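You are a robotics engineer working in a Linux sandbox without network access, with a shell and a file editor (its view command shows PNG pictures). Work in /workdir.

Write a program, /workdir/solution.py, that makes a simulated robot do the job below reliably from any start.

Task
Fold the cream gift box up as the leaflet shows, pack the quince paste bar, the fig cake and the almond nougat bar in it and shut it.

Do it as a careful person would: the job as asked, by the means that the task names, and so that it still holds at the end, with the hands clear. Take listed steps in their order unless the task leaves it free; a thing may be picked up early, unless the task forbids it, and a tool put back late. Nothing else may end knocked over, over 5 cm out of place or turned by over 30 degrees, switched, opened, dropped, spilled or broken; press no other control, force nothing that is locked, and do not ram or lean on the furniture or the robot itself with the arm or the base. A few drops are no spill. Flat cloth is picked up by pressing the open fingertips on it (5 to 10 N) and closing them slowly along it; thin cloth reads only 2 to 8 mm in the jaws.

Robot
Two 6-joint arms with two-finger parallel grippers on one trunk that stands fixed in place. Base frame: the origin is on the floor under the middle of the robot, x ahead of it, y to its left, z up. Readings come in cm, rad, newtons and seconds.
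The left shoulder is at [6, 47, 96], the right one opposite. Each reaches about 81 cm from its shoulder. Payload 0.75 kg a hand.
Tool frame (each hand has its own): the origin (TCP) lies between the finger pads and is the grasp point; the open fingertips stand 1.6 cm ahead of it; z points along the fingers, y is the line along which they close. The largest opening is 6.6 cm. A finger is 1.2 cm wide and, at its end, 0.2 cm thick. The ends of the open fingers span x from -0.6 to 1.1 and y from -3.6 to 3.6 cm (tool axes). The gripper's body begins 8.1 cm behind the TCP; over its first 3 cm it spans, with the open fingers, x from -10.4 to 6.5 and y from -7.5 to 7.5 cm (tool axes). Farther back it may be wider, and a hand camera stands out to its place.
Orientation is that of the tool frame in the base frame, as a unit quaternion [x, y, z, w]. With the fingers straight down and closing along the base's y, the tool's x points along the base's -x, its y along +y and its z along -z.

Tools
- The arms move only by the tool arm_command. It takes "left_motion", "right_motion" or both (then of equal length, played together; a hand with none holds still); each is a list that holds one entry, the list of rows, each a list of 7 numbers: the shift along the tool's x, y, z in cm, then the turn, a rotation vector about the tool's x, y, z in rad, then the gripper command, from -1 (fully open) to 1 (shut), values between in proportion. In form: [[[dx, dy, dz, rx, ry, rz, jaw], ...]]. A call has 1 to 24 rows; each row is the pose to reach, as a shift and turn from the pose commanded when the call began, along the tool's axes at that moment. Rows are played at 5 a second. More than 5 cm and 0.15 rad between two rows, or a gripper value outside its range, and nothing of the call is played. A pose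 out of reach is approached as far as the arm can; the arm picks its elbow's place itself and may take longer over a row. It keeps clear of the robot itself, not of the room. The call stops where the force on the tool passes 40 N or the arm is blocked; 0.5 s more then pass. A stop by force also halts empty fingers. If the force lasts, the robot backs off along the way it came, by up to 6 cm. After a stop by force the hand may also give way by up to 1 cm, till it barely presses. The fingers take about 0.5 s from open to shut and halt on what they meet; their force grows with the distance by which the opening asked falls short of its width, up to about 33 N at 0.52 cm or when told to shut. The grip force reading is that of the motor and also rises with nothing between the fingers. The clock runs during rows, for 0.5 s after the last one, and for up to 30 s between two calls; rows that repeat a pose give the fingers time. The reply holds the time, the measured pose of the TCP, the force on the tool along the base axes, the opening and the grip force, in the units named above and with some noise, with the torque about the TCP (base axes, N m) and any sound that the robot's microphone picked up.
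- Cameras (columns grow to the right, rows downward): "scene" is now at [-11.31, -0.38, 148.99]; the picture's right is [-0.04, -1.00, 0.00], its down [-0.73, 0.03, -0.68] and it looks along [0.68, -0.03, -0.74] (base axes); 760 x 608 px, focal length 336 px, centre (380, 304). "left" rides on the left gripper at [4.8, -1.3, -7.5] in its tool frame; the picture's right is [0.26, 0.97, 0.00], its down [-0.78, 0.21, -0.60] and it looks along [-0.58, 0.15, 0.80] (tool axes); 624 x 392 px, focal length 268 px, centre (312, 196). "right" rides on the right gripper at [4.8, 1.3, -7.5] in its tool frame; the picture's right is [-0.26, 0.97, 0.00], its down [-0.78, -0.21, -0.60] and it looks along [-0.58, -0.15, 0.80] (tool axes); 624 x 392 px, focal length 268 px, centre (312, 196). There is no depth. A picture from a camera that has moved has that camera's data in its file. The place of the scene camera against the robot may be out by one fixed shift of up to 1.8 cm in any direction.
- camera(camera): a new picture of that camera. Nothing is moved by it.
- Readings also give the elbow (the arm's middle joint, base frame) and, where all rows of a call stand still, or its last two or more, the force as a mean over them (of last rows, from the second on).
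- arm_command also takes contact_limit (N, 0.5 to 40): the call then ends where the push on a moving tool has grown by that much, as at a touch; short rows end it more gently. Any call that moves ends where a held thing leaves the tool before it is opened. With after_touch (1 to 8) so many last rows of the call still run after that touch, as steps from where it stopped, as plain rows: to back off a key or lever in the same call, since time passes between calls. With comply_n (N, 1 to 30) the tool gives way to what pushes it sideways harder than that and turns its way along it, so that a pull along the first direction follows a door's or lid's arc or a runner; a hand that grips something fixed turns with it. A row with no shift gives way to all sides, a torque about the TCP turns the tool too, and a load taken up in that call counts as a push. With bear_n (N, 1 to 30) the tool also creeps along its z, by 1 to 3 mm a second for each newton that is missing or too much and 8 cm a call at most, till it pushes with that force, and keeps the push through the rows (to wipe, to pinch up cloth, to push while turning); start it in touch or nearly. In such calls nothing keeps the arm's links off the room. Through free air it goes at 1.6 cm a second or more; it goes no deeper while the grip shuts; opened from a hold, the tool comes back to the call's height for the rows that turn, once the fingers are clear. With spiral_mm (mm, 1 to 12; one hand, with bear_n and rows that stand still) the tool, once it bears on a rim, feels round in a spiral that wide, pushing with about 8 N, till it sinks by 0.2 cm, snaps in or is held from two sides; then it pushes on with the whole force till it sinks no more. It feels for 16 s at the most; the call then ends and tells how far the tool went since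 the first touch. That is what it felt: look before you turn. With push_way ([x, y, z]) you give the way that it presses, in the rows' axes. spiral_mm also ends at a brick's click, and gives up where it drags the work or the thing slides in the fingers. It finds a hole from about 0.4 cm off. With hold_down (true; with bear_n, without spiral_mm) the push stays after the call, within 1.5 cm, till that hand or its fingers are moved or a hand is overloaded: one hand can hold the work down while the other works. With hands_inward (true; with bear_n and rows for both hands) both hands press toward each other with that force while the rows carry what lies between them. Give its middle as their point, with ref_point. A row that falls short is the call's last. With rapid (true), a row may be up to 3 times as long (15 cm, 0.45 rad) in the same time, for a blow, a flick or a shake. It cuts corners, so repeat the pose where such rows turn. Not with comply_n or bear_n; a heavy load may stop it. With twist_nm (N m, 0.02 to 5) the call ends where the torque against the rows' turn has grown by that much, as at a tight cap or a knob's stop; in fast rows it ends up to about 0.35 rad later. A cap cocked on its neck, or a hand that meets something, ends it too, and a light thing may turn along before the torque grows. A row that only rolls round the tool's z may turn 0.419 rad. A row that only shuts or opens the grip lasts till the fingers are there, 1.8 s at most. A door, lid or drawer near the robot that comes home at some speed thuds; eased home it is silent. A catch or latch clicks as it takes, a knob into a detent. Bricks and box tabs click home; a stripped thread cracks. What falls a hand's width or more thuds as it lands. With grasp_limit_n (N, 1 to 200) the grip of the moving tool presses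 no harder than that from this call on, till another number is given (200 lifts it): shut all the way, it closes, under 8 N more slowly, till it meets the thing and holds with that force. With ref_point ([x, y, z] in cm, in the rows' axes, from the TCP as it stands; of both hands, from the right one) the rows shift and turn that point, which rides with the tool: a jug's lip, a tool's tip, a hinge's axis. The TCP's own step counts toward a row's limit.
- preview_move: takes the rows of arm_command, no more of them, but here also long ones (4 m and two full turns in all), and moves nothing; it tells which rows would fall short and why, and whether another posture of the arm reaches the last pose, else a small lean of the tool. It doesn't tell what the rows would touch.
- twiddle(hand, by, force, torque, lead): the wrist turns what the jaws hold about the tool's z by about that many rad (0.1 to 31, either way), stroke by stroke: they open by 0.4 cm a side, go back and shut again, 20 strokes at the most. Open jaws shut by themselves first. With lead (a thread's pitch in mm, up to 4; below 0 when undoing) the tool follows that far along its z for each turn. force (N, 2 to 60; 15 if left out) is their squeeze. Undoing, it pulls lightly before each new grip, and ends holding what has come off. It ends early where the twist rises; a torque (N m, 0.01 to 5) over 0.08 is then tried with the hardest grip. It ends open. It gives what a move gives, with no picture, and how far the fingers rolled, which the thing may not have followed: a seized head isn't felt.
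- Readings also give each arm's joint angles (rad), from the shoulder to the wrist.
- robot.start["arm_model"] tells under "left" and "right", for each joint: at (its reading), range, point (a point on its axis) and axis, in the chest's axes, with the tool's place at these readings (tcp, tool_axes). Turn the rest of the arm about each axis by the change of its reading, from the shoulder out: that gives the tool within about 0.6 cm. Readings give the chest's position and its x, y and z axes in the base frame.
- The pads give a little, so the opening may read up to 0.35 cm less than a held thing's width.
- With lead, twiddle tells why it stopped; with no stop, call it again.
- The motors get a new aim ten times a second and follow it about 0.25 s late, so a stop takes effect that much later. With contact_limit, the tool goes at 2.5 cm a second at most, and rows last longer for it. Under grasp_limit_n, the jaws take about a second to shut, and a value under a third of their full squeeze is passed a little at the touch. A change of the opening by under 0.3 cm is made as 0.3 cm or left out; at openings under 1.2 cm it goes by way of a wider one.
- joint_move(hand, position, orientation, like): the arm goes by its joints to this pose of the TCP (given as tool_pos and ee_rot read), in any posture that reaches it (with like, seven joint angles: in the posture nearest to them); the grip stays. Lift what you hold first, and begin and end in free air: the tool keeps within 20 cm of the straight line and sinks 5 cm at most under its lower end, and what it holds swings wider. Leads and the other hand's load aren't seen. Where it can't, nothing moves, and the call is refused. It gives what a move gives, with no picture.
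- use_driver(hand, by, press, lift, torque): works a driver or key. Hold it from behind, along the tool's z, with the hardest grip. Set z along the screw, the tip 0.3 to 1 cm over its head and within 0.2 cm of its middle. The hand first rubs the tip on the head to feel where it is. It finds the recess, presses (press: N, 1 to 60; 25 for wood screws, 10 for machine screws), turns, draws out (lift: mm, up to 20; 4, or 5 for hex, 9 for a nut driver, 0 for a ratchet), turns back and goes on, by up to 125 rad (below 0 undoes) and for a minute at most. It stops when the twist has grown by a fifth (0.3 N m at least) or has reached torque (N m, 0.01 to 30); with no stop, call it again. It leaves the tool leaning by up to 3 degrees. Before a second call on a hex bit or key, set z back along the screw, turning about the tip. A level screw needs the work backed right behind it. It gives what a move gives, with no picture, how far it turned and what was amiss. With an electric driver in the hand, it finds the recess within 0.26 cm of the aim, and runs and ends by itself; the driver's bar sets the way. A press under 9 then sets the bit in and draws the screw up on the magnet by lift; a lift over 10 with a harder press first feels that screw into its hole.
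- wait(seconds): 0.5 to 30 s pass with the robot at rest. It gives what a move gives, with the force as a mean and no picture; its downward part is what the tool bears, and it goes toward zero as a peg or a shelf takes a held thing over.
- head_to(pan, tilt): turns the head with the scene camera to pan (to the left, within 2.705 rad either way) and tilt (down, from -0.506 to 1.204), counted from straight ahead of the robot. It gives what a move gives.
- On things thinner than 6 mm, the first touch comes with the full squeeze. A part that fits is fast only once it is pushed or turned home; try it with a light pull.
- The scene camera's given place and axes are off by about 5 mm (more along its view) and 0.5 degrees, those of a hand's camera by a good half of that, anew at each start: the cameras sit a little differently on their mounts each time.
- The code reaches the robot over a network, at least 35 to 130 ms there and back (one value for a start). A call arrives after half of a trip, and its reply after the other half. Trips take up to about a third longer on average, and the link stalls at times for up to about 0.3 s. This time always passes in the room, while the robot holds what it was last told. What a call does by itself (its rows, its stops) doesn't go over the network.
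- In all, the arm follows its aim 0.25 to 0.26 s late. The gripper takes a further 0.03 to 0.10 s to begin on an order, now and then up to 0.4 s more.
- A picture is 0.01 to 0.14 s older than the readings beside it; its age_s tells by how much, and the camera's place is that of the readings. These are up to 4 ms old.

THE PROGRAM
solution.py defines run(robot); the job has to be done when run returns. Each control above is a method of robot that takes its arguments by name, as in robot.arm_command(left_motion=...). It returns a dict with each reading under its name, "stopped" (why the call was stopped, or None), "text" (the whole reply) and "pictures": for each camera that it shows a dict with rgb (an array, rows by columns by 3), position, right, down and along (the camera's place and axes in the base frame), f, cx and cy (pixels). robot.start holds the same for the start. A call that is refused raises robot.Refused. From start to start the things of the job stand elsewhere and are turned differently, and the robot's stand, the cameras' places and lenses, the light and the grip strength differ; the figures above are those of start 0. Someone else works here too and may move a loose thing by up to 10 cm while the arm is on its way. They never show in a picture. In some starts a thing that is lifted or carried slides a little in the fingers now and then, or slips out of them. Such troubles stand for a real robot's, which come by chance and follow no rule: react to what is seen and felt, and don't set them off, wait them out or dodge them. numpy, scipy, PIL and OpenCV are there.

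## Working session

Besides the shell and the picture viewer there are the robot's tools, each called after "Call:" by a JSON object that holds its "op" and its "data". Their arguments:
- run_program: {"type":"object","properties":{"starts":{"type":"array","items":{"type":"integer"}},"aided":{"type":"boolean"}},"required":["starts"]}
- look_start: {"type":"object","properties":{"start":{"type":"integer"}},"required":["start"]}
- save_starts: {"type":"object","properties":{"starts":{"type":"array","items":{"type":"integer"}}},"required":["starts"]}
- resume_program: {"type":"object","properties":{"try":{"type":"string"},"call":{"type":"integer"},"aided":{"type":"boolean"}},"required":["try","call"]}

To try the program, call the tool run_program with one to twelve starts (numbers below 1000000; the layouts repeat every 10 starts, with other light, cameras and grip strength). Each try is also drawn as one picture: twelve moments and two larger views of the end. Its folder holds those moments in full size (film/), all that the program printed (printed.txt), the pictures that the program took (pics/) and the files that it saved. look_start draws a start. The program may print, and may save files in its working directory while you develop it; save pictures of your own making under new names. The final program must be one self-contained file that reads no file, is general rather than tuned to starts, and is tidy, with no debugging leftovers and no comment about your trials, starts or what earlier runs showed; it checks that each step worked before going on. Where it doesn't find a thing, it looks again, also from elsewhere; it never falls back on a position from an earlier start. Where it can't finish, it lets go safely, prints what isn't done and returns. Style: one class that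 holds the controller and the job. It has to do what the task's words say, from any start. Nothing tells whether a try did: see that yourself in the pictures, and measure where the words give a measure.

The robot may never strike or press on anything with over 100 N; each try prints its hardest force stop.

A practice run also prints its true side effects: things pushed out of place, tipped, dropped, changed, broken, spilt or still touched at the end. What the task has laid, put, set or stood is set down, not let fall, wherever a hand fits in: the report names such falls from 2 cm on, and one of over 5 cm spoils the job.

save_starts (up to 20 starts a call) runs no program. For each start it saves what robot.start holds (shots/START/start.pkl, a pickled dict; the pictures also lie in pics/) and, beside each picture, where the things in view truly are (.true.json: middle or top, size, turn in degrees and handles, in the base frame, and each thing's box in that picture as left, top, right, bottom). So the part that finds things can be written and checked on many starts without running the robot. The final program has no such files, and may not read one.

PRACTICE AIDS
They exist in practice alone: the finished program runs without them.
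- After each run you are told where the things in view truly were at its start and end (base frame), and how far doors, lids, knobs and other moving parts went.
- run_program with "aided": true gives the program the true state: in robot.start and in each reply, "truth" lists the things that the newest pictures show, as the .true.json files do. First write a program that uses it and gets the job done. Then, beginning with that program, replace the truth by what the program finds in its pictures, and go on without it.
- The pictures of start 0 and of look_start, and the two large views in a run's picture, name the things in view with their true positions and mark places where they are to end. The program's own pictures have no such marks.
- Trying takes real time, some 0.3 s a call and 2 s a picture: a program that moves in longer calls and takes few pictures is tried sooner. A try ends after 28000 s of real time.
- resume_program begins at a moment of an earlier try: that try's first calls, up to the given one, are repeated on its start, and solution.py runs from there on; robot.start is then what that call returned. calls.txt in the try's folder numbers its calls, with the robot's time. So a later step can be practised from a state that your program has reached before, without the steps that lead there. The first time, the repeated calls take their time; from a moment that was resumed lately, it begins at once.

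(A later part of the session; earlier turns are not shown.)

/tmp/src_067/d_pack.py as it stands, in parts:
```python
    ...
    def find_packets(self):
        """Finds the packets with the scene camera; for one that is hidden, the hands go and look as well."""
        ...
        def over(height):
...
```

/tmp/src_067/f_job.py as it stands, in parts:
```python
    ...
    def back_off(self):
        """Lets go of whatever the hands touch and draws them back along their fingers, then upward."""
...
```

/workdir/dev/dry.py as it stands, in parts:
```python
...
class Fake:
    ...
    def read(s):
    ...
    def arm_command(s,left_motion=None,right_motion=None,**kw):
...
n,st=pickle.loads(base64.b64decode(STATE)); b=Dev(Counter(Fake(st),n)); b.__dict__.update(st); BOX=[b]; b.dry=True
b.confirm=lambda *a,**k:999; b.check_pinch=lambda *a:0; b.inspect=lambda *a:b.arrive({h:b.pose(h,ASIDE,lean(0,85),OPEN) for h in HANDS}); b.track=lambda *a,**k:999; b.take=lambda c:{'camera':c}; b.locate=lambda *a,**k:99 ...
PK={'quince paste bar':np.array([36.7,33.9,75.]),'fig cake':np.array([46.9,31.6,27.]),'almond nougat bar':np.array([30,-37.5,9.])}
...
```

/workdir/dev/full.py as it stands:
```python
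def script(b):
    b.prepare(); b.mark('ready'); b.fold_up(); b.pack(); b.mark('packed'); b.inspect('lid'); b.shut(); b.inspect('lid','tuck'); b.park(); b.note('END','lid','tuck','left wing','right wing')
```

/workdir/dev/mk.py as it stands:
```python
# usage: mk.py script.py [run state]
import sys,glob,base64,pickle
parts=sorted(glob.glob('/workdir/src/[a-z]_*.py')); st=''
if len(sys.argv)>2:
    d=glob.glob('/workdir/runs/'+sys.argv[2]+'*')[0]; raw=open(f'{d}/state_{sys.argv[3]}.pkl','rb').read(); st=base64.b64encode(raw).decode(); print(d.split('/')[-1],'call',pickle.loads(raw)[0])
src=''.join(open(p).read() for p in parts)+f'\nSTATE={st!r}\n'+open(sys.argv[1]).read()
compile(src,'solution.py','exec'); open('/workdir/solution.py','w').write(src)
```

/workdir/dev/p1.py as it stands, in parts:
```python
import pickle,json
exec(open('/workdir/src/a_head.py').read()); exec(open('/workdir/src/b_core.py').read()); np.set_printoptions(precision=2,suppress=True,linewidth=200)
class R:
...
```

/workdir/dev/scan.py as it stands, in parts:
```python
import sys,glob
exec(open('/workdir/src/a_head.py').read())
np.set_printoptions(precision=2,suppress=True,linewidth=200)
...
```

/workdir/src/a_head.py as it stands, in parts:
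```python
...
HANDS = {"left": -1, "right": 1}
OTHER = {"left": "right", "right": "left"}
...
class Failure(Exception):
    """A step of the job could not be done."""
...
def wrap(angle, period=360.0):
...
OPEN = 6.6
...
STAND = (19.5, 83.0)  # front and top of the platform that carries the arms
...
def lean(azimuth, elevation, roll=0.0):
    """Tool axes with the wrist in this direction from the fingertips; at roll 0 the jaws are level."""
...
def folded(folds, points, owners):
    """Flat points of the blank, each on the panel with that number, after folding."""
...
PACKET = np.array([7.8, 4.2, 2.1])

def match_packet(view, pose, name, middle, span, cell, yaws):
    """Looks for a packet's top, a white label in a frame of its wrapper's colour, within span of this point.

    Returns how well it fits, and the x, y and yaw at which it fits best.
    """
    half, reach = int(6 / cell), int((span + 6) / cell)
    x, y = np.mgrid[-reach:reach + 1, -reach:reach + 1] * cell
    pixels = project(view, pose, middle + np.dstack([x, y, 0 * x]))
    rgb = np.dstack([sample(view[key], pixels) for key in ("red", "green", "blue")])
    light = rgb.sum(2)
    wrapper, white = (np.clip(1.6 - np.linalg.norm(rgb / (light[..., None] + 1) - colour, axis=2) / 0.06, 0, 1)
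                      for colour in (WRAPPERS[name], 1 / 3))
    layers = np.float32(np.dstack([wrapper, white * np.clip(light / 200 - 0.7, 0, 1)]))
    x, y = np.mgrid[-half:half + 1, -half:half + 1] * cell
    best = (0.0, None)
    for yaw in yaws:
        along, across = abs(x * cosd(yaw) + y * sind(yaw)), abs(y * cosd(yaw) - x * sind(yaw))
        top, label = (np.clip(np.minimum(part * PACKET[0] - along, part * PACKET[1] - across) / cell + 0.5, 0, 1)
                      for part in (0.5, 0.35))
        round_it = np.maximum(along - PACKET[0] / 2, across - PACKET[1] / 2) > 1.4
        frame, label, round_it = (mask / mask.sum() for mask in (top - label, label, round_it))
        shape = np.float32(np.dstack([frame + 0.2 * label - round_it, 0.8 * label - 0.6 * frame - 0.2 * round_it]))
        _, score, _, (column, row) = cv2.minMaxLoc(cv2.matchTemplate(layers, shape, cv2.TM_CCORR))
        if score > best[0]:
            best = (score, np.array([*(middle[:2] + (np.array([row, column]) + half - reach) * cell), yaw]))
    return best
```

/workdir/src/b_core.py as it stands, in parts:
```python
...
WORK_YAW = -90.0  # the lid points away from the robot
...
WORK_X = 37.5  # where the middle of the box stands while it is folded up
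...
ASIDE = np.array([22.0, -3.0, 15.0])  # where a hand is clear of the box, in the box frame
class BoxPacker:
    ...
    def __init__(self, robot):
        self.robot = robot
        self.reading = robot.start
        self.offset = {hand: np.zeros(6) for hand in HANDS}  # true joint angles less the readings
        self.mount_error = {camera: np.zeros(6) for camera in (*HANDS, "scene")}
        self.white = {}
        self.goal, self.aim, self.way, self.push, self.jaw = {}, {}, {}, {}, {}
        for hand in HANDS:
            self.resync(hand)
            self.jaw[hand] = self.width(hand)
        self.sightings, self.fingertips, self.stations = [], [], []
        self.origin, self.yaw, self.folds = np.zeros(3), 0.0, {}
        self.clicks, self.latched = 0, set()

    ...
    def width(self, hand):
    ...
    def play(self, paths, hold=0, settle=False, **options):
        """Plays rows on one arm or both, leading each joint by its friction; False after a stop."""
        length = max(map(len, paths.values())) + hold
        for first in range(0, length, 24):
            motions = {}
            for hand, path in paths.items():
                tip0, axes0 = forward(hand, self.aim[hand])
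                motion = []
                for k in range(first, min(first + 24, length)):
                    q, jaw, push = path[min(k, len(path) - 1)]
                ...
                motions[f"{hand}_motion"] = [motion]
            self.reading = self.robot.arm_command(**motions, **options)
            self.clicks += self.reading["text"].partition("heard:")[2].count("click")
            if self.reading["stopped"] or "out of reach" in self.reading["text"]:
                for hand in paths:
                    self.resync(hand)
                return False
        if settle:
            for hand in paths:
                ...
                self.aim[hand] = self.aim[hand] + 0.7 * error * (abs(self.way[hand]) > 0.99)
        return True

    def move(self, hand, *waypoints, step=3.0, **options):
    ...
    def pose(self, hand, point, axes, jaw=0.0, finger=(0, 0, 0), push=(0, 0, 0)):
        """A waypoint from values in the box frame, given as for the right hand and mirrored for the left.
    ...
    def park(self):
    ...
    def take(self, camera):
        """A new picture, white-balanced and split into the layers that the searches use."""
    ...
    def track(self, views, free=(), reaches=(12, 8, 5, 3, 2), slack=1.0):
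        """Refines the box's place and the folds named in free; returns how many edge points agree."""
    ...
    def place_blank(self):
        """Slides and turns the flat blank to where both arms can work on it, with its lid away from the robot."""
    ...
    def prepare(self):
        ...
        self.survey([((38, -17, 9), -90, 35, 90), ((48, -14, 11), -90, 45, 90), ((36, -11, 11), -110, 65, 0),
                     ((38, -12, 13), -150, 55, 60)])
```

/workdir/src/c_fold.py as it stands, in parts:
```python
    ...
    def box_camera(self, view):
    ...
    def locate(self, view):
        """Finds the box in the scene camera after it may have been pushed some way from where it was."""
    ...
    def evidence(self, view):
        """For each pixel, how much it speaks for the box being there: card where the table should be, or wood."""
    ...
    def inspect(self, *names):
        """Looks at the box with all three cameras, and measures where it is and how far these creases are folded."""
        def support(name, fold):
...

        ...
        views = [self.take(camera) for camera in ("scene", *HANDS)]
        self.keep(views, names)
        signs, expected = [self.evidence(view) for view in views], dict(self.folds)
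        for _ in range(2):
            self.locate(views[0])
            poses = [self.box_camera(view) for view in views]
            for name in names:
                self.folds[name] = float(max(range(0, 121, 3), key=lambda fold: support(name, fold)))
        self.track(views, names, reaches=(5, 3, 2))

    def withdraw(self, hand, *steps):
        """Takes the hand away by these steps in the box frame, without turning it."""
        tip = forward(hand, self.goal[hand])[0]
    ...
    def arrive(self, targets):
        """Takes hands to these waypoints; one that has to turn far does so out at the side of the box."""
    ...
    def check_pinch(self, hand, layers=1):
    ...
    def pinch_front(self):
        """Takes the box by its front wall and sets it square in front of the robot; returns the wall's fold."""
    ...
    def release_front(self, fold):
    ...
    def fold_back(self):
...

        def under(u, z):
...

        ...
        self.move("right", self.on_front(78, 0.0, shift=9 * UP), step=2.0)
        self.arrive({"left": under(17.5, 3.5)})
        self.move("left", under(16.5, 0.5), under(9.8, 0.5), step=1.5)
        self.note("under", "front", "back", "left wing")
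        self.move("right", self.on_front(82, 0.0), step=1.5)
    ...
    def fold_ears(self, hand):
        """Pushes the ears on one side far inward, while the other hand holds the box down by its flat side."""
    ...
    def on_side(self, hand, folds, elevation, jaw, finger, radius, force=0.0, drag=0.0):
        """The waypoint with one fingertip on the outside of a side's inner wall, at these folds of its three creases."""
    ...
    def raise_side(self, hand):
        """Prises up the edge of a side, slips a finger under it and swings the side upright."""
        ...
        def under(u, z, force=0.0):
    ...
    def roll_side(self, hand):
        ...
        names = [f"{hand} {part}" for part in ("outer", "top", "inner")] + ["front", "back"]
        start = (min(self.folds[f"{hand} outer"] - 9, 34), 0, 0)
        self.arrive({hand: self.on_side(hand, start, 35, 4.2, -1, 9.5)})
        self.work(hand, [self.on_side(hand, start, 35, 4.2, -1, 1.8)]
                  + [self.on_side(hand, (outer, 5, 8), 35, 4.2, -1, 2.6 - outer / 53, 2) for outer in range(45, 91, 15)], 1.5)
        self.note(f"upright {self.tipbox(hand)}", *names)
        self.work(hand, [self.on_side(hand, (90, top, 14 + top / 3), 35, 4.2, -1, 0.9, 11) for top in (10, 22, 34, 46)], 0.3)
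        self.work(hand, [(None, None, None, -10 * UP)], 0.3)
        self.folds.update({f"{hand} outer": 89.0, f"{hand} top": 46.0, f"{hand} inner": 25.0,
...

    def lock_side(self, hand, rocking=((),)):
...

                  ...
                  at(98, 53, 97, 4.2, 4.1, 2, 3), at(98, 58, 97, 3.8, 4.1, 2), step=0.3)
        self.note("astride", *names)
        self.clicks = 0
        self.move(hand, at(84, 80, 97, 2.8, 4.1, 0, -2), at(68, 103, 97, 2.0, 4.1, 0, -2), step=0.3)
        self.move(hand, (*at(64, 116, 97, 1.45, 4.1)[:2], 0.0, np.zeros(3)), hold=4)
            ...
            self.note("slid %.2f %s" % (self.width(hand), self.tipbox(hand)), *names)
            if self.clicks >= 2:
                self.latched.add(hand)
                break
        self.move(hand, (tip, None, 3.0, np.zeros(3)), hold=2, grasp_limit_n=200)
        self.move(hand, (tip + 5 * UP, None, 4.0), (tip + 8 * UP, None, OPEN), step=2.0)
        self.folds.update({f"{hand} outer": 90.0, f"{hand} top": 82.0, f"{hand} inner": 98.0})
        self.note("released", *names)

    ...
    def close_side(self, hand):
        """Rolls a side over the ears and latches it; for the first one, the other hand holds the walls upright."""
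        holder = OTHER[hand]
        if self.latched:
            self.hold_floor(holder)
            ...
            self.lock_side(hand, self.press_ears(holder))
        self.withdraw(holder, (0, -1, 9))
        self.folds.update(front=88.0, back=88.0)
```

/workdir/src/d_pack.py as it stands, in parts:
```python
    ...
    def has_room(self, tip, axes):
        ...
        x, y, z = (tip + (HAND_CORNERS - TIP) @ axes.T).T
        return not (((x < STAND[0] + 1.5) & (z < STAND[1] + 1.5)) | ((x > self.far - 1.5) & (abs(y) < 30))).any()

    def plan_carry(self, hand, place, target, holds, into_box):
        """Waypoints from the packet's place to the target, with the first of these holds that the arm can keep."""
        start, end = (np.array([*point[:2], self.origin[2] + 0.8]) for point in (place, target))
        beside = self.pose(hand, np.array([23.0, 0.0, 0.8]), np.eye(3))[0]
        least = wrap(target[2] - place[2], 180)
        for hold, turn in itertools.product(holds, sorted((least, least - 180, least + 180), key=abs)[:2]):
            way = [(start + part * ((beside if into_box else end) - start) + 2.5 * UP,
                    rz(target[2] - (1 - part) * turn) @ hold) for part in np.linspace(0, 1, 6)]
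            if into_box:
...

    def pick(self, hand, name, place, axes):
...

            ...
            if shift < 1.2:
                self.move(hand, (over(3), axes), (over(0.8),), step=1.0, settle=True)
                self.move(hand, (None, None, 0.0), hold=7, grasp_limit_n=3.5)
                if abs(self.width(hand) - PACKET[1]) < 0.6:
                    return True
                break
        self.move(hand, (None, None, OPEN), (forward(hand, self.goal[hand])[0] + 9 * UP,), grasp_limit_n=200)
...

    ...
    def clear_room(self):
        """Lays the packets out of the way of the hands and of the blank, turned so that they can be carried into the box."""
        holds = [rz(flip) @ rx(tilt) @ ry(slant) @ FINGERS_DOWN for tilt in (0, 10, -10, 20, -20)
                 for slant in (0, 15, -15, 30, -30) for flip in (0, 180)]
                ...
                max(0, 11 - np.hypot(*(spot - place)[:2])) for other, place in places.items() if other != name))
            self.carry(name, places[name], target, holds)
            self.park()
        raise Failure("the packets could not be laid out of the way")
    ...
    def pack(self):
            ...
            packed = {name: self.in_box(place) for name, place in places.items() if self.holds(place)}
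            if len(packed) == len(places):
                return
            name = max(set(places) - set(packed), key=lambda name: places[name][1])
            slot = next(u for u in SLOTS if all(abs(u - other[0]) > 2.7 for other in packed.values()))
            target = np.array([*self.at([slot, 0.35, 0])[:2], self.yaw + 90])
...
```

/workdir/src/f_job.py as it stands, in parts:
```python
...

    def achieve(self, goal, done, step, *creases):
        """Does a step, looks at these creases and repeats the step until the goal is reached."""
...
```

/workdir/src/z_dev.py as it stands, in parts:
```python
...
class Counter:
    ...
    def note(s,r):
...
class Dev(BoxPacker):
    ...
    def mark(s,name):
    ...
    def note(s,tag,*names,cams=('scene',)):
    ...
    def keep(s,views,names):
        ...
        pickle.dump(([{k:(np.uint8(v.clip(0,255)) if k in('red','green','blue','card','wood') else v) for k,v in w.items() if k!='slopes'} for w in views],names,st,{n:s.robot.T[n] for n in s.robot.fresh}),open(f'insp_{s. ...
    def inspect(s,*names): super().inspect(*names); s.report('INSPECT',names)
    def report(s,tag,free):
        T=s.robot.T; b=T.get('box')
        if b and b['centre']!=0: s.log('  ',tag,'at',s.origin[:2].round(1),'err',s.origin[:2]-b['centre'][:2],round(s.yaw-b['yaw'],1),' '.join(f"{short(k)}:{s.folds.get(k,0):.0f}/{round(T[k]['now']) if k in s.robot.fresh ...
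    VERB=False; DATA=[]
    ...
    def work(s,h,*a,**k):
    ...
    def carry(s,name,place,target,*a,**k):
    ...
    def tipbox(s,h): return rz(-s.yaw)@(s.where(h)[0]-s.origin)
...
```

```bash
cd /workdir && python3 - <<'E'
def sub(p,a,b):
    s=open(p).read(); assert s.count(a)==1,(p,a,s.count(a)); open(p,'w').write(s.replace(a,b))
P='src/d_pack.py'
sub(P,"(z < STAND[1] + 1.5))","(z < STAND[1] + 3.0))")
sub(P,'''        start, end = (np.array([*point[:2], self.origin[2] + 0.8]) for point in (place, target))
        beside = self.pose(hand, np.array([23.0, 0.0, 0.8]), np.eye(3))[0]
        least = wrap(target[2] - place[2], 180)
        for hold, turn in itertools.product(holds, sorted((least, least - 180, least + 180), key=abs)[:2]):
''','''        beside = self.pose(hand, np.array([23.0, 0.0, 0.8]), np.eye(3))[0]
        least = wrap(target[2] - place[2], 180)
        for hold, turn in itertools.product(holds, sorted((least, least - 180, least + 180), key=abs)[:2]):
            start, end = (np.array([*point[:2], self.origin[2] + grasp_height(hold)]) for point in (place, target))
''')
sub(P,'''                self.move(hand, (over(3), axes), (over(0.8),), step=1.0, settle=True)
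                self.move(hand, (None, None, 0.0), hold=7, grasp_limit_n=3.5)
                if abs(self.width(hand) - PACKET[1]) < 0.6:
                    return True
                break''','''                if (self.move(hand, (over(3), axes), (over(grasp_height(axes)),), step=1.0, settle=True)
                        and self.move(hand, (None, None, 0.0), hold=7, grasp_limit_n=3.5)
                        and abs(self.width(hand) - PACKET[1]) < 0.7):
                    return True
                break''')
sub(P,"for tilt in (0, 10, -10, 20, -20)","for tilt in (0, 8, -8, 15, -15, 20, -20)")
sub(P,'''            self.carry(name, places[name], target, holds)
''','''            if not self.carry(name, places[name], target, holds):
                holds = holds[10:] + holds[:10]
''')
sub(P,'''            if len(packed) == len(places):
                return
''','''            if len(packed) == len(places):
                return True
''')
sub('src/a_head.py','''def match_packet(''','''def grasp_height(axes):
    """How far over the table the fingertips' middle has to be, so that the lower one keeps off it."""
    return 0.8 + 1.3 * abs(axes[2, 1])


def match_packet(''')
P='src/c_fold.py'
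sub(P,'''        start = (min(self.folds[f"{hand} outer"] - 9, 34), 0, 0)
        self.arrive({hand: self.on_side(hand, start, 35, 4.2, -1, 9.5)})
        self.work(hand, [self.on_side(hand, start, 35, 4.2, -1, 1.8)]
                  + [self.on_side(hand, (outer, 5, 8), 35, 4.2, -1, 2.6 - outer / 53, 2) for outer in range(45, 91, 15)], 1.5)
        self.note(f"upright {self.tipbox(hand)}", *names)
        self.work(hand, [self.on_side(hand, (90, top, 14 + top / 3), 35, 4.2, -1, 0.9, 11) for top in (10, 22, 34, 46)], 0.3)
''','''
        def at(folds, radius, force=0.0):
            return self.on_side(hand, folds, 35, 4.2, -1, radius, force)

        start = (min(self.folds[f"{hand} outer"] - 9, 34), 0, 0)
        self.arrive({hand: at(start, 9.5)})
        if self.folds.get(f"{hand} inner", 0) > 30:
            self.work(hand, [at(start, 4.0)] + [at((outer, 46, 25), 1.9) for outer in range(45, 91, 15)], 1.0)
            self.note(f"upright {self.tipbox(hand)}", *names)
        else:
            self.work(hand, [at(start, 1.8)] + [at((outer, 5, 8), 2.6 - outer / 53, 2) for outer in range(45, 91, 15)], 1.5)
            self.note(f"upright {self.tipbox(hand)}", *names)
            self.work(hand, [at((90, top, 14 + top / 3), 0.9, 11) for top in (10, 22, 34, 46)], 0.3)
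''')
sub(P,'''            if self.clicks >= 2:
                self.latched.add(hand)
                break
''','''            if self.clicks >= 2:
                break
''')
sub(P,'''        self.folds.update({f"{hand} outer": 90.0, f"{hand} top": 82.0, f"{hand} inner": 98.0})
        self.note("released", *names)''','''        self.note("released", *names)''')
sub(P,'''        self.withdraw(holder, (0, -1, 9))
        self.folds.update(front=88.0, back=88.0)
''','''        self.withdraw(holder, (0, -1, 9))

    def side_latched(self, hand):
        """Whether a side stays upright by itself; one that has not latched springs back, with its creases half bent."""
        parts = [f"{hand} {part}" for part in ("outer", "top", "inner")]
        if self.folds.get(parts[1], 0) > 0:
            self.folds.update(zip(parts, (90.0, 80.0, 99.0) if self.clicks >= 2 else (52.0, 38.0, 65.0)))
        if self.inspect(parts[0]) > 80:
            self.latched.add(hand)
            self.folds.update(zip(parts, (90.0, 80.0, 99.0)), front=88.0, back=88.0)
        return hand in self.latched
''')
sub(P,'''        self.keep(views, names)
        signs, expected = [self.evidence(view) for view in views], dict(self.folds)
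        for _ in range(2):
            self.locate(views[0])
            poses = [self.box_camera(view) for view in views]
            for name in names:
                self.folds[name] = float(max(range(0, 121, 3), key=lambda fold: support(name, fold)))
        self.track(views, names, reaches=(5, 3, 2))
''','''        self.keep(views, names)
        signs, expected = [self.evidence(view) for view in views], dict(self.folds)
        free = [wall for wall in ("front", "back") if wall in self.folds and wall not in names and not self.latched] + list(names)
        for _ in range(2):
            self.locate(views[0])
            poses = [self.box_camera(view) for view in views]
            for name in free:
                self.folds[name] = float(max(range(0, 121, 3), key=lambda fold: support(name, fold)))
        self.track(views, free, reaches=(5, 3, 2))
        return min(self.folds[name] for name in names)
''')
sub(P,'''"""Looks at the box with all three cameras, and measures where it is and how far these creases are folded."""''','''"""Measures with all three cameras where the box is and how far these creases are folded; returns the least fold."""''')
sub(P,'''        self.arrive({"left": under(17.5, 3.5)})
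''','''        self.arrive({"left": under(17.5, 3.5)})
        self.check_pinch("right")
''')
sub('src/z_dev.py',"def inspect(s,*names): super().inspect(*names); s.report('INSPECT',names)","""def inspect(s,*names): r=super().inspect(*names); s.report('INSPECT',names+('front','back')); return r
    def achieve(s,goal,step,check):
        done=s.__dict__.setdefault('done',[])
        if goal in done: return
        def chk():
            ok=check()
            if ok: done.append(goal)
            s.mark(goal+('' if ok else ' failed')); return ok
        super().achieve(goal,step,chk)""")
sub('src/z_dev.py',"for k in s.folds if k in free or","for k in s.folds if k in free or")
sub('src/b_core.py','''            self.reading = self.robot.arm_command(**motions, **options)
''','''            try:
                self.reading = self.robot.arm_command(**motions, **options)
            except self.robot.Refused as refusal:
                raise Failure(f"a move was refused: {refusal}") from refusal
''')
s=open('src/f_job.py').read(); a=s.index('    def achieve')
s=s[:a]+'''    def recentre(self):
        """Brings the box back to its place if it has been pushed away from there."""
        if np.hypot(self.origin[0] - WORK_X, self.origin[1]) > 2.0 or abs(wrap(self.yaw - WORK_YAW)) > 6:
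            if self.folds.get("front", 0) > 22:
                self.release_front(self.pinch_front())
                self.inspect("front")
            else:
                self.park()
                self.place_blank()

    def achieve(self, goal, step, check):
        """Does a step, and repeats it until it says or the check finds that it has worked."""
        for _ in range(4):
            try:
                done = step()
            except Failure as trouble:
                print(f"{goal}: {trouble}")
                done = self.back_off()
            if done or check():
                return
        raise Failure(f"{goal} did not work")

    def on_box(self, goal, step, check):
        self.achieve(goal, lambda: self.recentre() or step(), check)

    def fold_up(self):
        self.on_box("raising the front wall", self.raise_front, lambda: self.inspect("front") > 22)
        self.on_box("folding the front wall", self.fold_front, lambda: self.inspect("front") > 54)
        self.on_box("folding the back wall", self.fold_back, lambda: self.inspect("back") > 50)
        for hand in HANDS:
            self.on_box(f"folding the {hand} ears", lambda: self.fold_ears(hand),
                        lambda: self.inspect(f"{hand} front ear", f"{hand} back ear") > 45)
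        for hand in HANDS:
            self.on_box(f"raising the {hand} side", lambda: self.raise_side(hand), lambda: self.inspect(f"{hand} outer") > 22)
            self.on_box(f"latching the {hand} side", lambda: self.close_side(hand), lambda: self.side_latched(hand))
'''
s=s.replace('''    def achieve(self, goal, step, check):
        """Does a step, and repeats it until it says or the check finds that it has worked."""
        for _ in range(4):
            try:
                done = step()
            except Failure as trouble:
                print(f"{goal}: {trouble}")
                done = self.back_off()
            if done or check():
                return
''','''    def achieve(self, goal, step, check):
        """Does a step, and repeats it until the check finds that it has worked."""
        for _ in range(4):
            try:
                step()
            except Failure as trouble:
                print(f"{goal}: {trouble}")
                self.back_off()
            if check():
                return
''')
s+='''
    def all_packed(self):
        self.park()
        places = self.find_packets()
        self.locate(self.take("scene"))
        return all(map(self.holds, places.values()))

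    def do_job(self):
        self.achieve("laying out the work", self.prepare, lambda: self.ready)
        self.fold_up()
        self.on_box("packing", self.pack, self.all_packed)
        self.inspect("lid")
        self.on_box("shutting", self.shut, lambda: self.inspect("lid", "tuck") > 80)
        self.park()
'''
open('src/f_job.py','w').write(s)
sub('src/d_pack.py',"                return True\n            name = max","                return\n            name = max")
sub('src/b_core.py',"                     ((38, -12, 13), -150, 55, 60)])","                     ((38, -12, 13), -150, 55, 60)])\n        self.ready = True")
sub('src/b_core.py',"self.clicks, self.latched = 0, set()","self.clicks, self.latched, self.ready = 0, set(), False")
open('dev/full.py','w').write('''def script(b):
    b.do_job(); b.note('END','lid','tuck','left wing','right wing')
''')
open('dev/s25.py','w').write('''def script(b):
    b.done=['laying out the work']; b.do_job()
''')
s=open('dev/dry.py').read()
s=s.replace("b.inspect=lambda *a:b.arrive({h:b.pose(h,ASIDE,lean(0,85),OPEN) for h in HANDS});","b.inspect=lambda *a:b.arrive({h:b.pose(h,ASIDE,lean(0,85),OPEN) for h in HANDS}) or 90;")
open('dev/dry.py','w').write(s)
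E
python3 dev/mk.py dev/s25.py 058_start8 ready && PARKED=2 ONLY='JOINT|d405|rail|cam|platform' python3 dev/dry.py | cut -c1-200; grep -E "PRINT|FAILED" /tmp/dry/log.txt
```

```text
058_start8 call 86
#97 raise_front/prise 14 L.d405|R.rail:1.6@13
#98 raise_front/prise 6 L.d405|R.rail:1.6@1
#105 <lambda>/raise_front 1 R.cam|platform:0.3@0 R.body|platform:0.5@0
#106 <lambda>/raise_front 15 R.cam|platform:-0.3@11 R.body|platform:0.2@1 JOINT|right:pitch0.90,tw2.90,roll1.56,sh0.59@0
#107 <lambda>/raise_front 11 R.cam|platform:-0.1@1 R.body|platform:0.4@1 JOINT|right:pitch0.81,tw2.91,roll1.53,sh0.59@0
#111 <lambda>/raise_front 4 JOINT|right:pitch0.72,tw2.90,roll1.50,sh0.53@0
#119 <lambda>/raise_front 10 R.cam|platform:0.2@9 R.body|platform:0.7@7 JOINT|right:pitch0.69,tw2.92,roll1.55,sh0.55@0
#120 raise_front/withdraw 16 R.cam|platform:0.2@1 R.body|platform:0.7@1
#201 <lambda>/fold_ears 28 L.d405|left wing:-0.7@27 L.rail|left wing:0.4@27
#205 <lambda>/fold_ears 7 L.d405|left wing:0.4@1
#226 <lambda>/fold_ears 28 R.d405|right wing:0.0@27 R.rail|right wing:0.6@27
#233 <lambda>/fold_ears 28 R.cam|right front ear:0.6@27
#247 hold_floor/hold_down 6 JOINT|right:pitch0.27,tw0.44,roll2.17,sh0.66@0
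#268 raise_side/withdraw 8 JOINT|right:pitch0.27,tw0.44,roll2.31,sh0.66@0
#314 close_side/lock_side 14 R.rail|right wing:0.6@9
#326 close_side/lock_side 2 L.d405|left wing:0.7@1
#327 close_side/lock_side 1 L.d405|left wing:0.6@0
#331 close_side/lock_side 6 L.d405|left wing:0.8@1
#353 hold_floor/hold_down 4 L.rail|left wing:0.6@3
#354 hold_floor/hold_down 6 L.rail|left wing:0.6@1 JOINT|left:pitch0.27,tw0.44,roll2.17,sh0.66@0
#355 prise/arrive 1 L.rail|left wing:0.6@0
#356 prise/arrive 15 L.rail|left wing:0.6@1
#357 prise/arrive 4 L.rail|left wing:0.6@1
#358 raise_side/prise 3 L.rail|left wing:0.6@1
#359 raise_side/prise 14 L.rail|left wing:0.6@1
#360 raise_side/prise 22 L.rail|left wing:0.6@1
#361 raise_side/prise 7 L.rail|left wing:0.6@1
#365 raise_side/arrive 3 L.rail|left wing:0.6@1
#366 raise_side/arrive 9 L.rail|left wing:0.6@1
#367 raise_side/arrive 3 L.rail|left wing:0.6@1
#368 <lambda>/raise_side 2 L.rail|left wing:0.6@1
#369 <lambda>/raise_side 11 L.rail|left wing:0.6@1
#370 <lambda>/raise_side 18 L.rail|left wing:0.6@1
#374 <lambda>/raise_side 8 L.rail|left wing:0.6@1
#375 raise_side/withdraw 8 L.rail|left wing:0.6@1 JOINT|left:pitch0.27,tw0.44,roll2.31,sh0.66@0
#385 hold_floor/hold_down 4 L.rail|left wing:0.6@3
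#386 hold_floor/hold_down 6 L.rail|left wing:0.6@1 JOINT|left:pitch0.27,tw0.44,roll2.17,sh0.66@0
#387 roll_side/arrive 1 L.rail|left wing:0.6@0
#388 roll_side/arrive 16 L.rail|left wing:0.6@1
#389 roll_side/arrive 3 L.rail|left wing:0.6@1
#390 close_side/roll_side 14 L.rail|left wing:0.6@1
#394 close_side/roll_side 8 L.rail|left wing:0.6@1
#395 close_side/roll_side 1 L.rail|left wing:0.6@0
#399 close_side/lock_side 6 L.rail|left wing:0.6@1
#403 close_side/lock_side 12 L.rail|left wing:0.6@1
#407 close_side/lock_side 12 L.rail|left wing:0.6@1
#411 close_side/lock_side 2 L.rail|left wing:0.6@1
#412 close_side/lock_side 1 L.rail|left wing:0.6@0
#416 close_side/lock_side 6 L.rail|left wing:0.6@1
#417 close_side/lock_side 1 L.rail|left wing:0.6@0
#421 close_side/lock_side 3 L.rail|left wing:0.6@1
#425 close_side/lock_side 3 L.rail|left wing:0.6@1
#426 close_side/lock_side 5 L.rail|left wing:0.6@1
#430 close_side/withdraw 8 L.rail|left wing:0.6@1 JOINT|left:pitch0.27,tw0.44,roll2.38,sh0.66@0
#516 shut/fold_tuck 9 R.rail|tuck:0.1@8
#520 shut/fold_tuck 9 R.rail|tuck:0.8@1
dry ok, calls 509 time 693
```

```bash
cd /workdir && python3 - <<'E'
p='src/c_fold.py'; s=open(p).read()
s=s.replace('''        holder = OTHER[hand]
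        if self.latched:''','''        holder, self.clicks = OTHER[hand], 0
        if self.latched:''').replace('''        self.note("astride", *names)
        self.clicks = 0
''','''        self.note("astride", *names)
''')
open(p,'w').write(s)
E
python3 dev/mk.py dev/full.py
```

```text
(no output)
```

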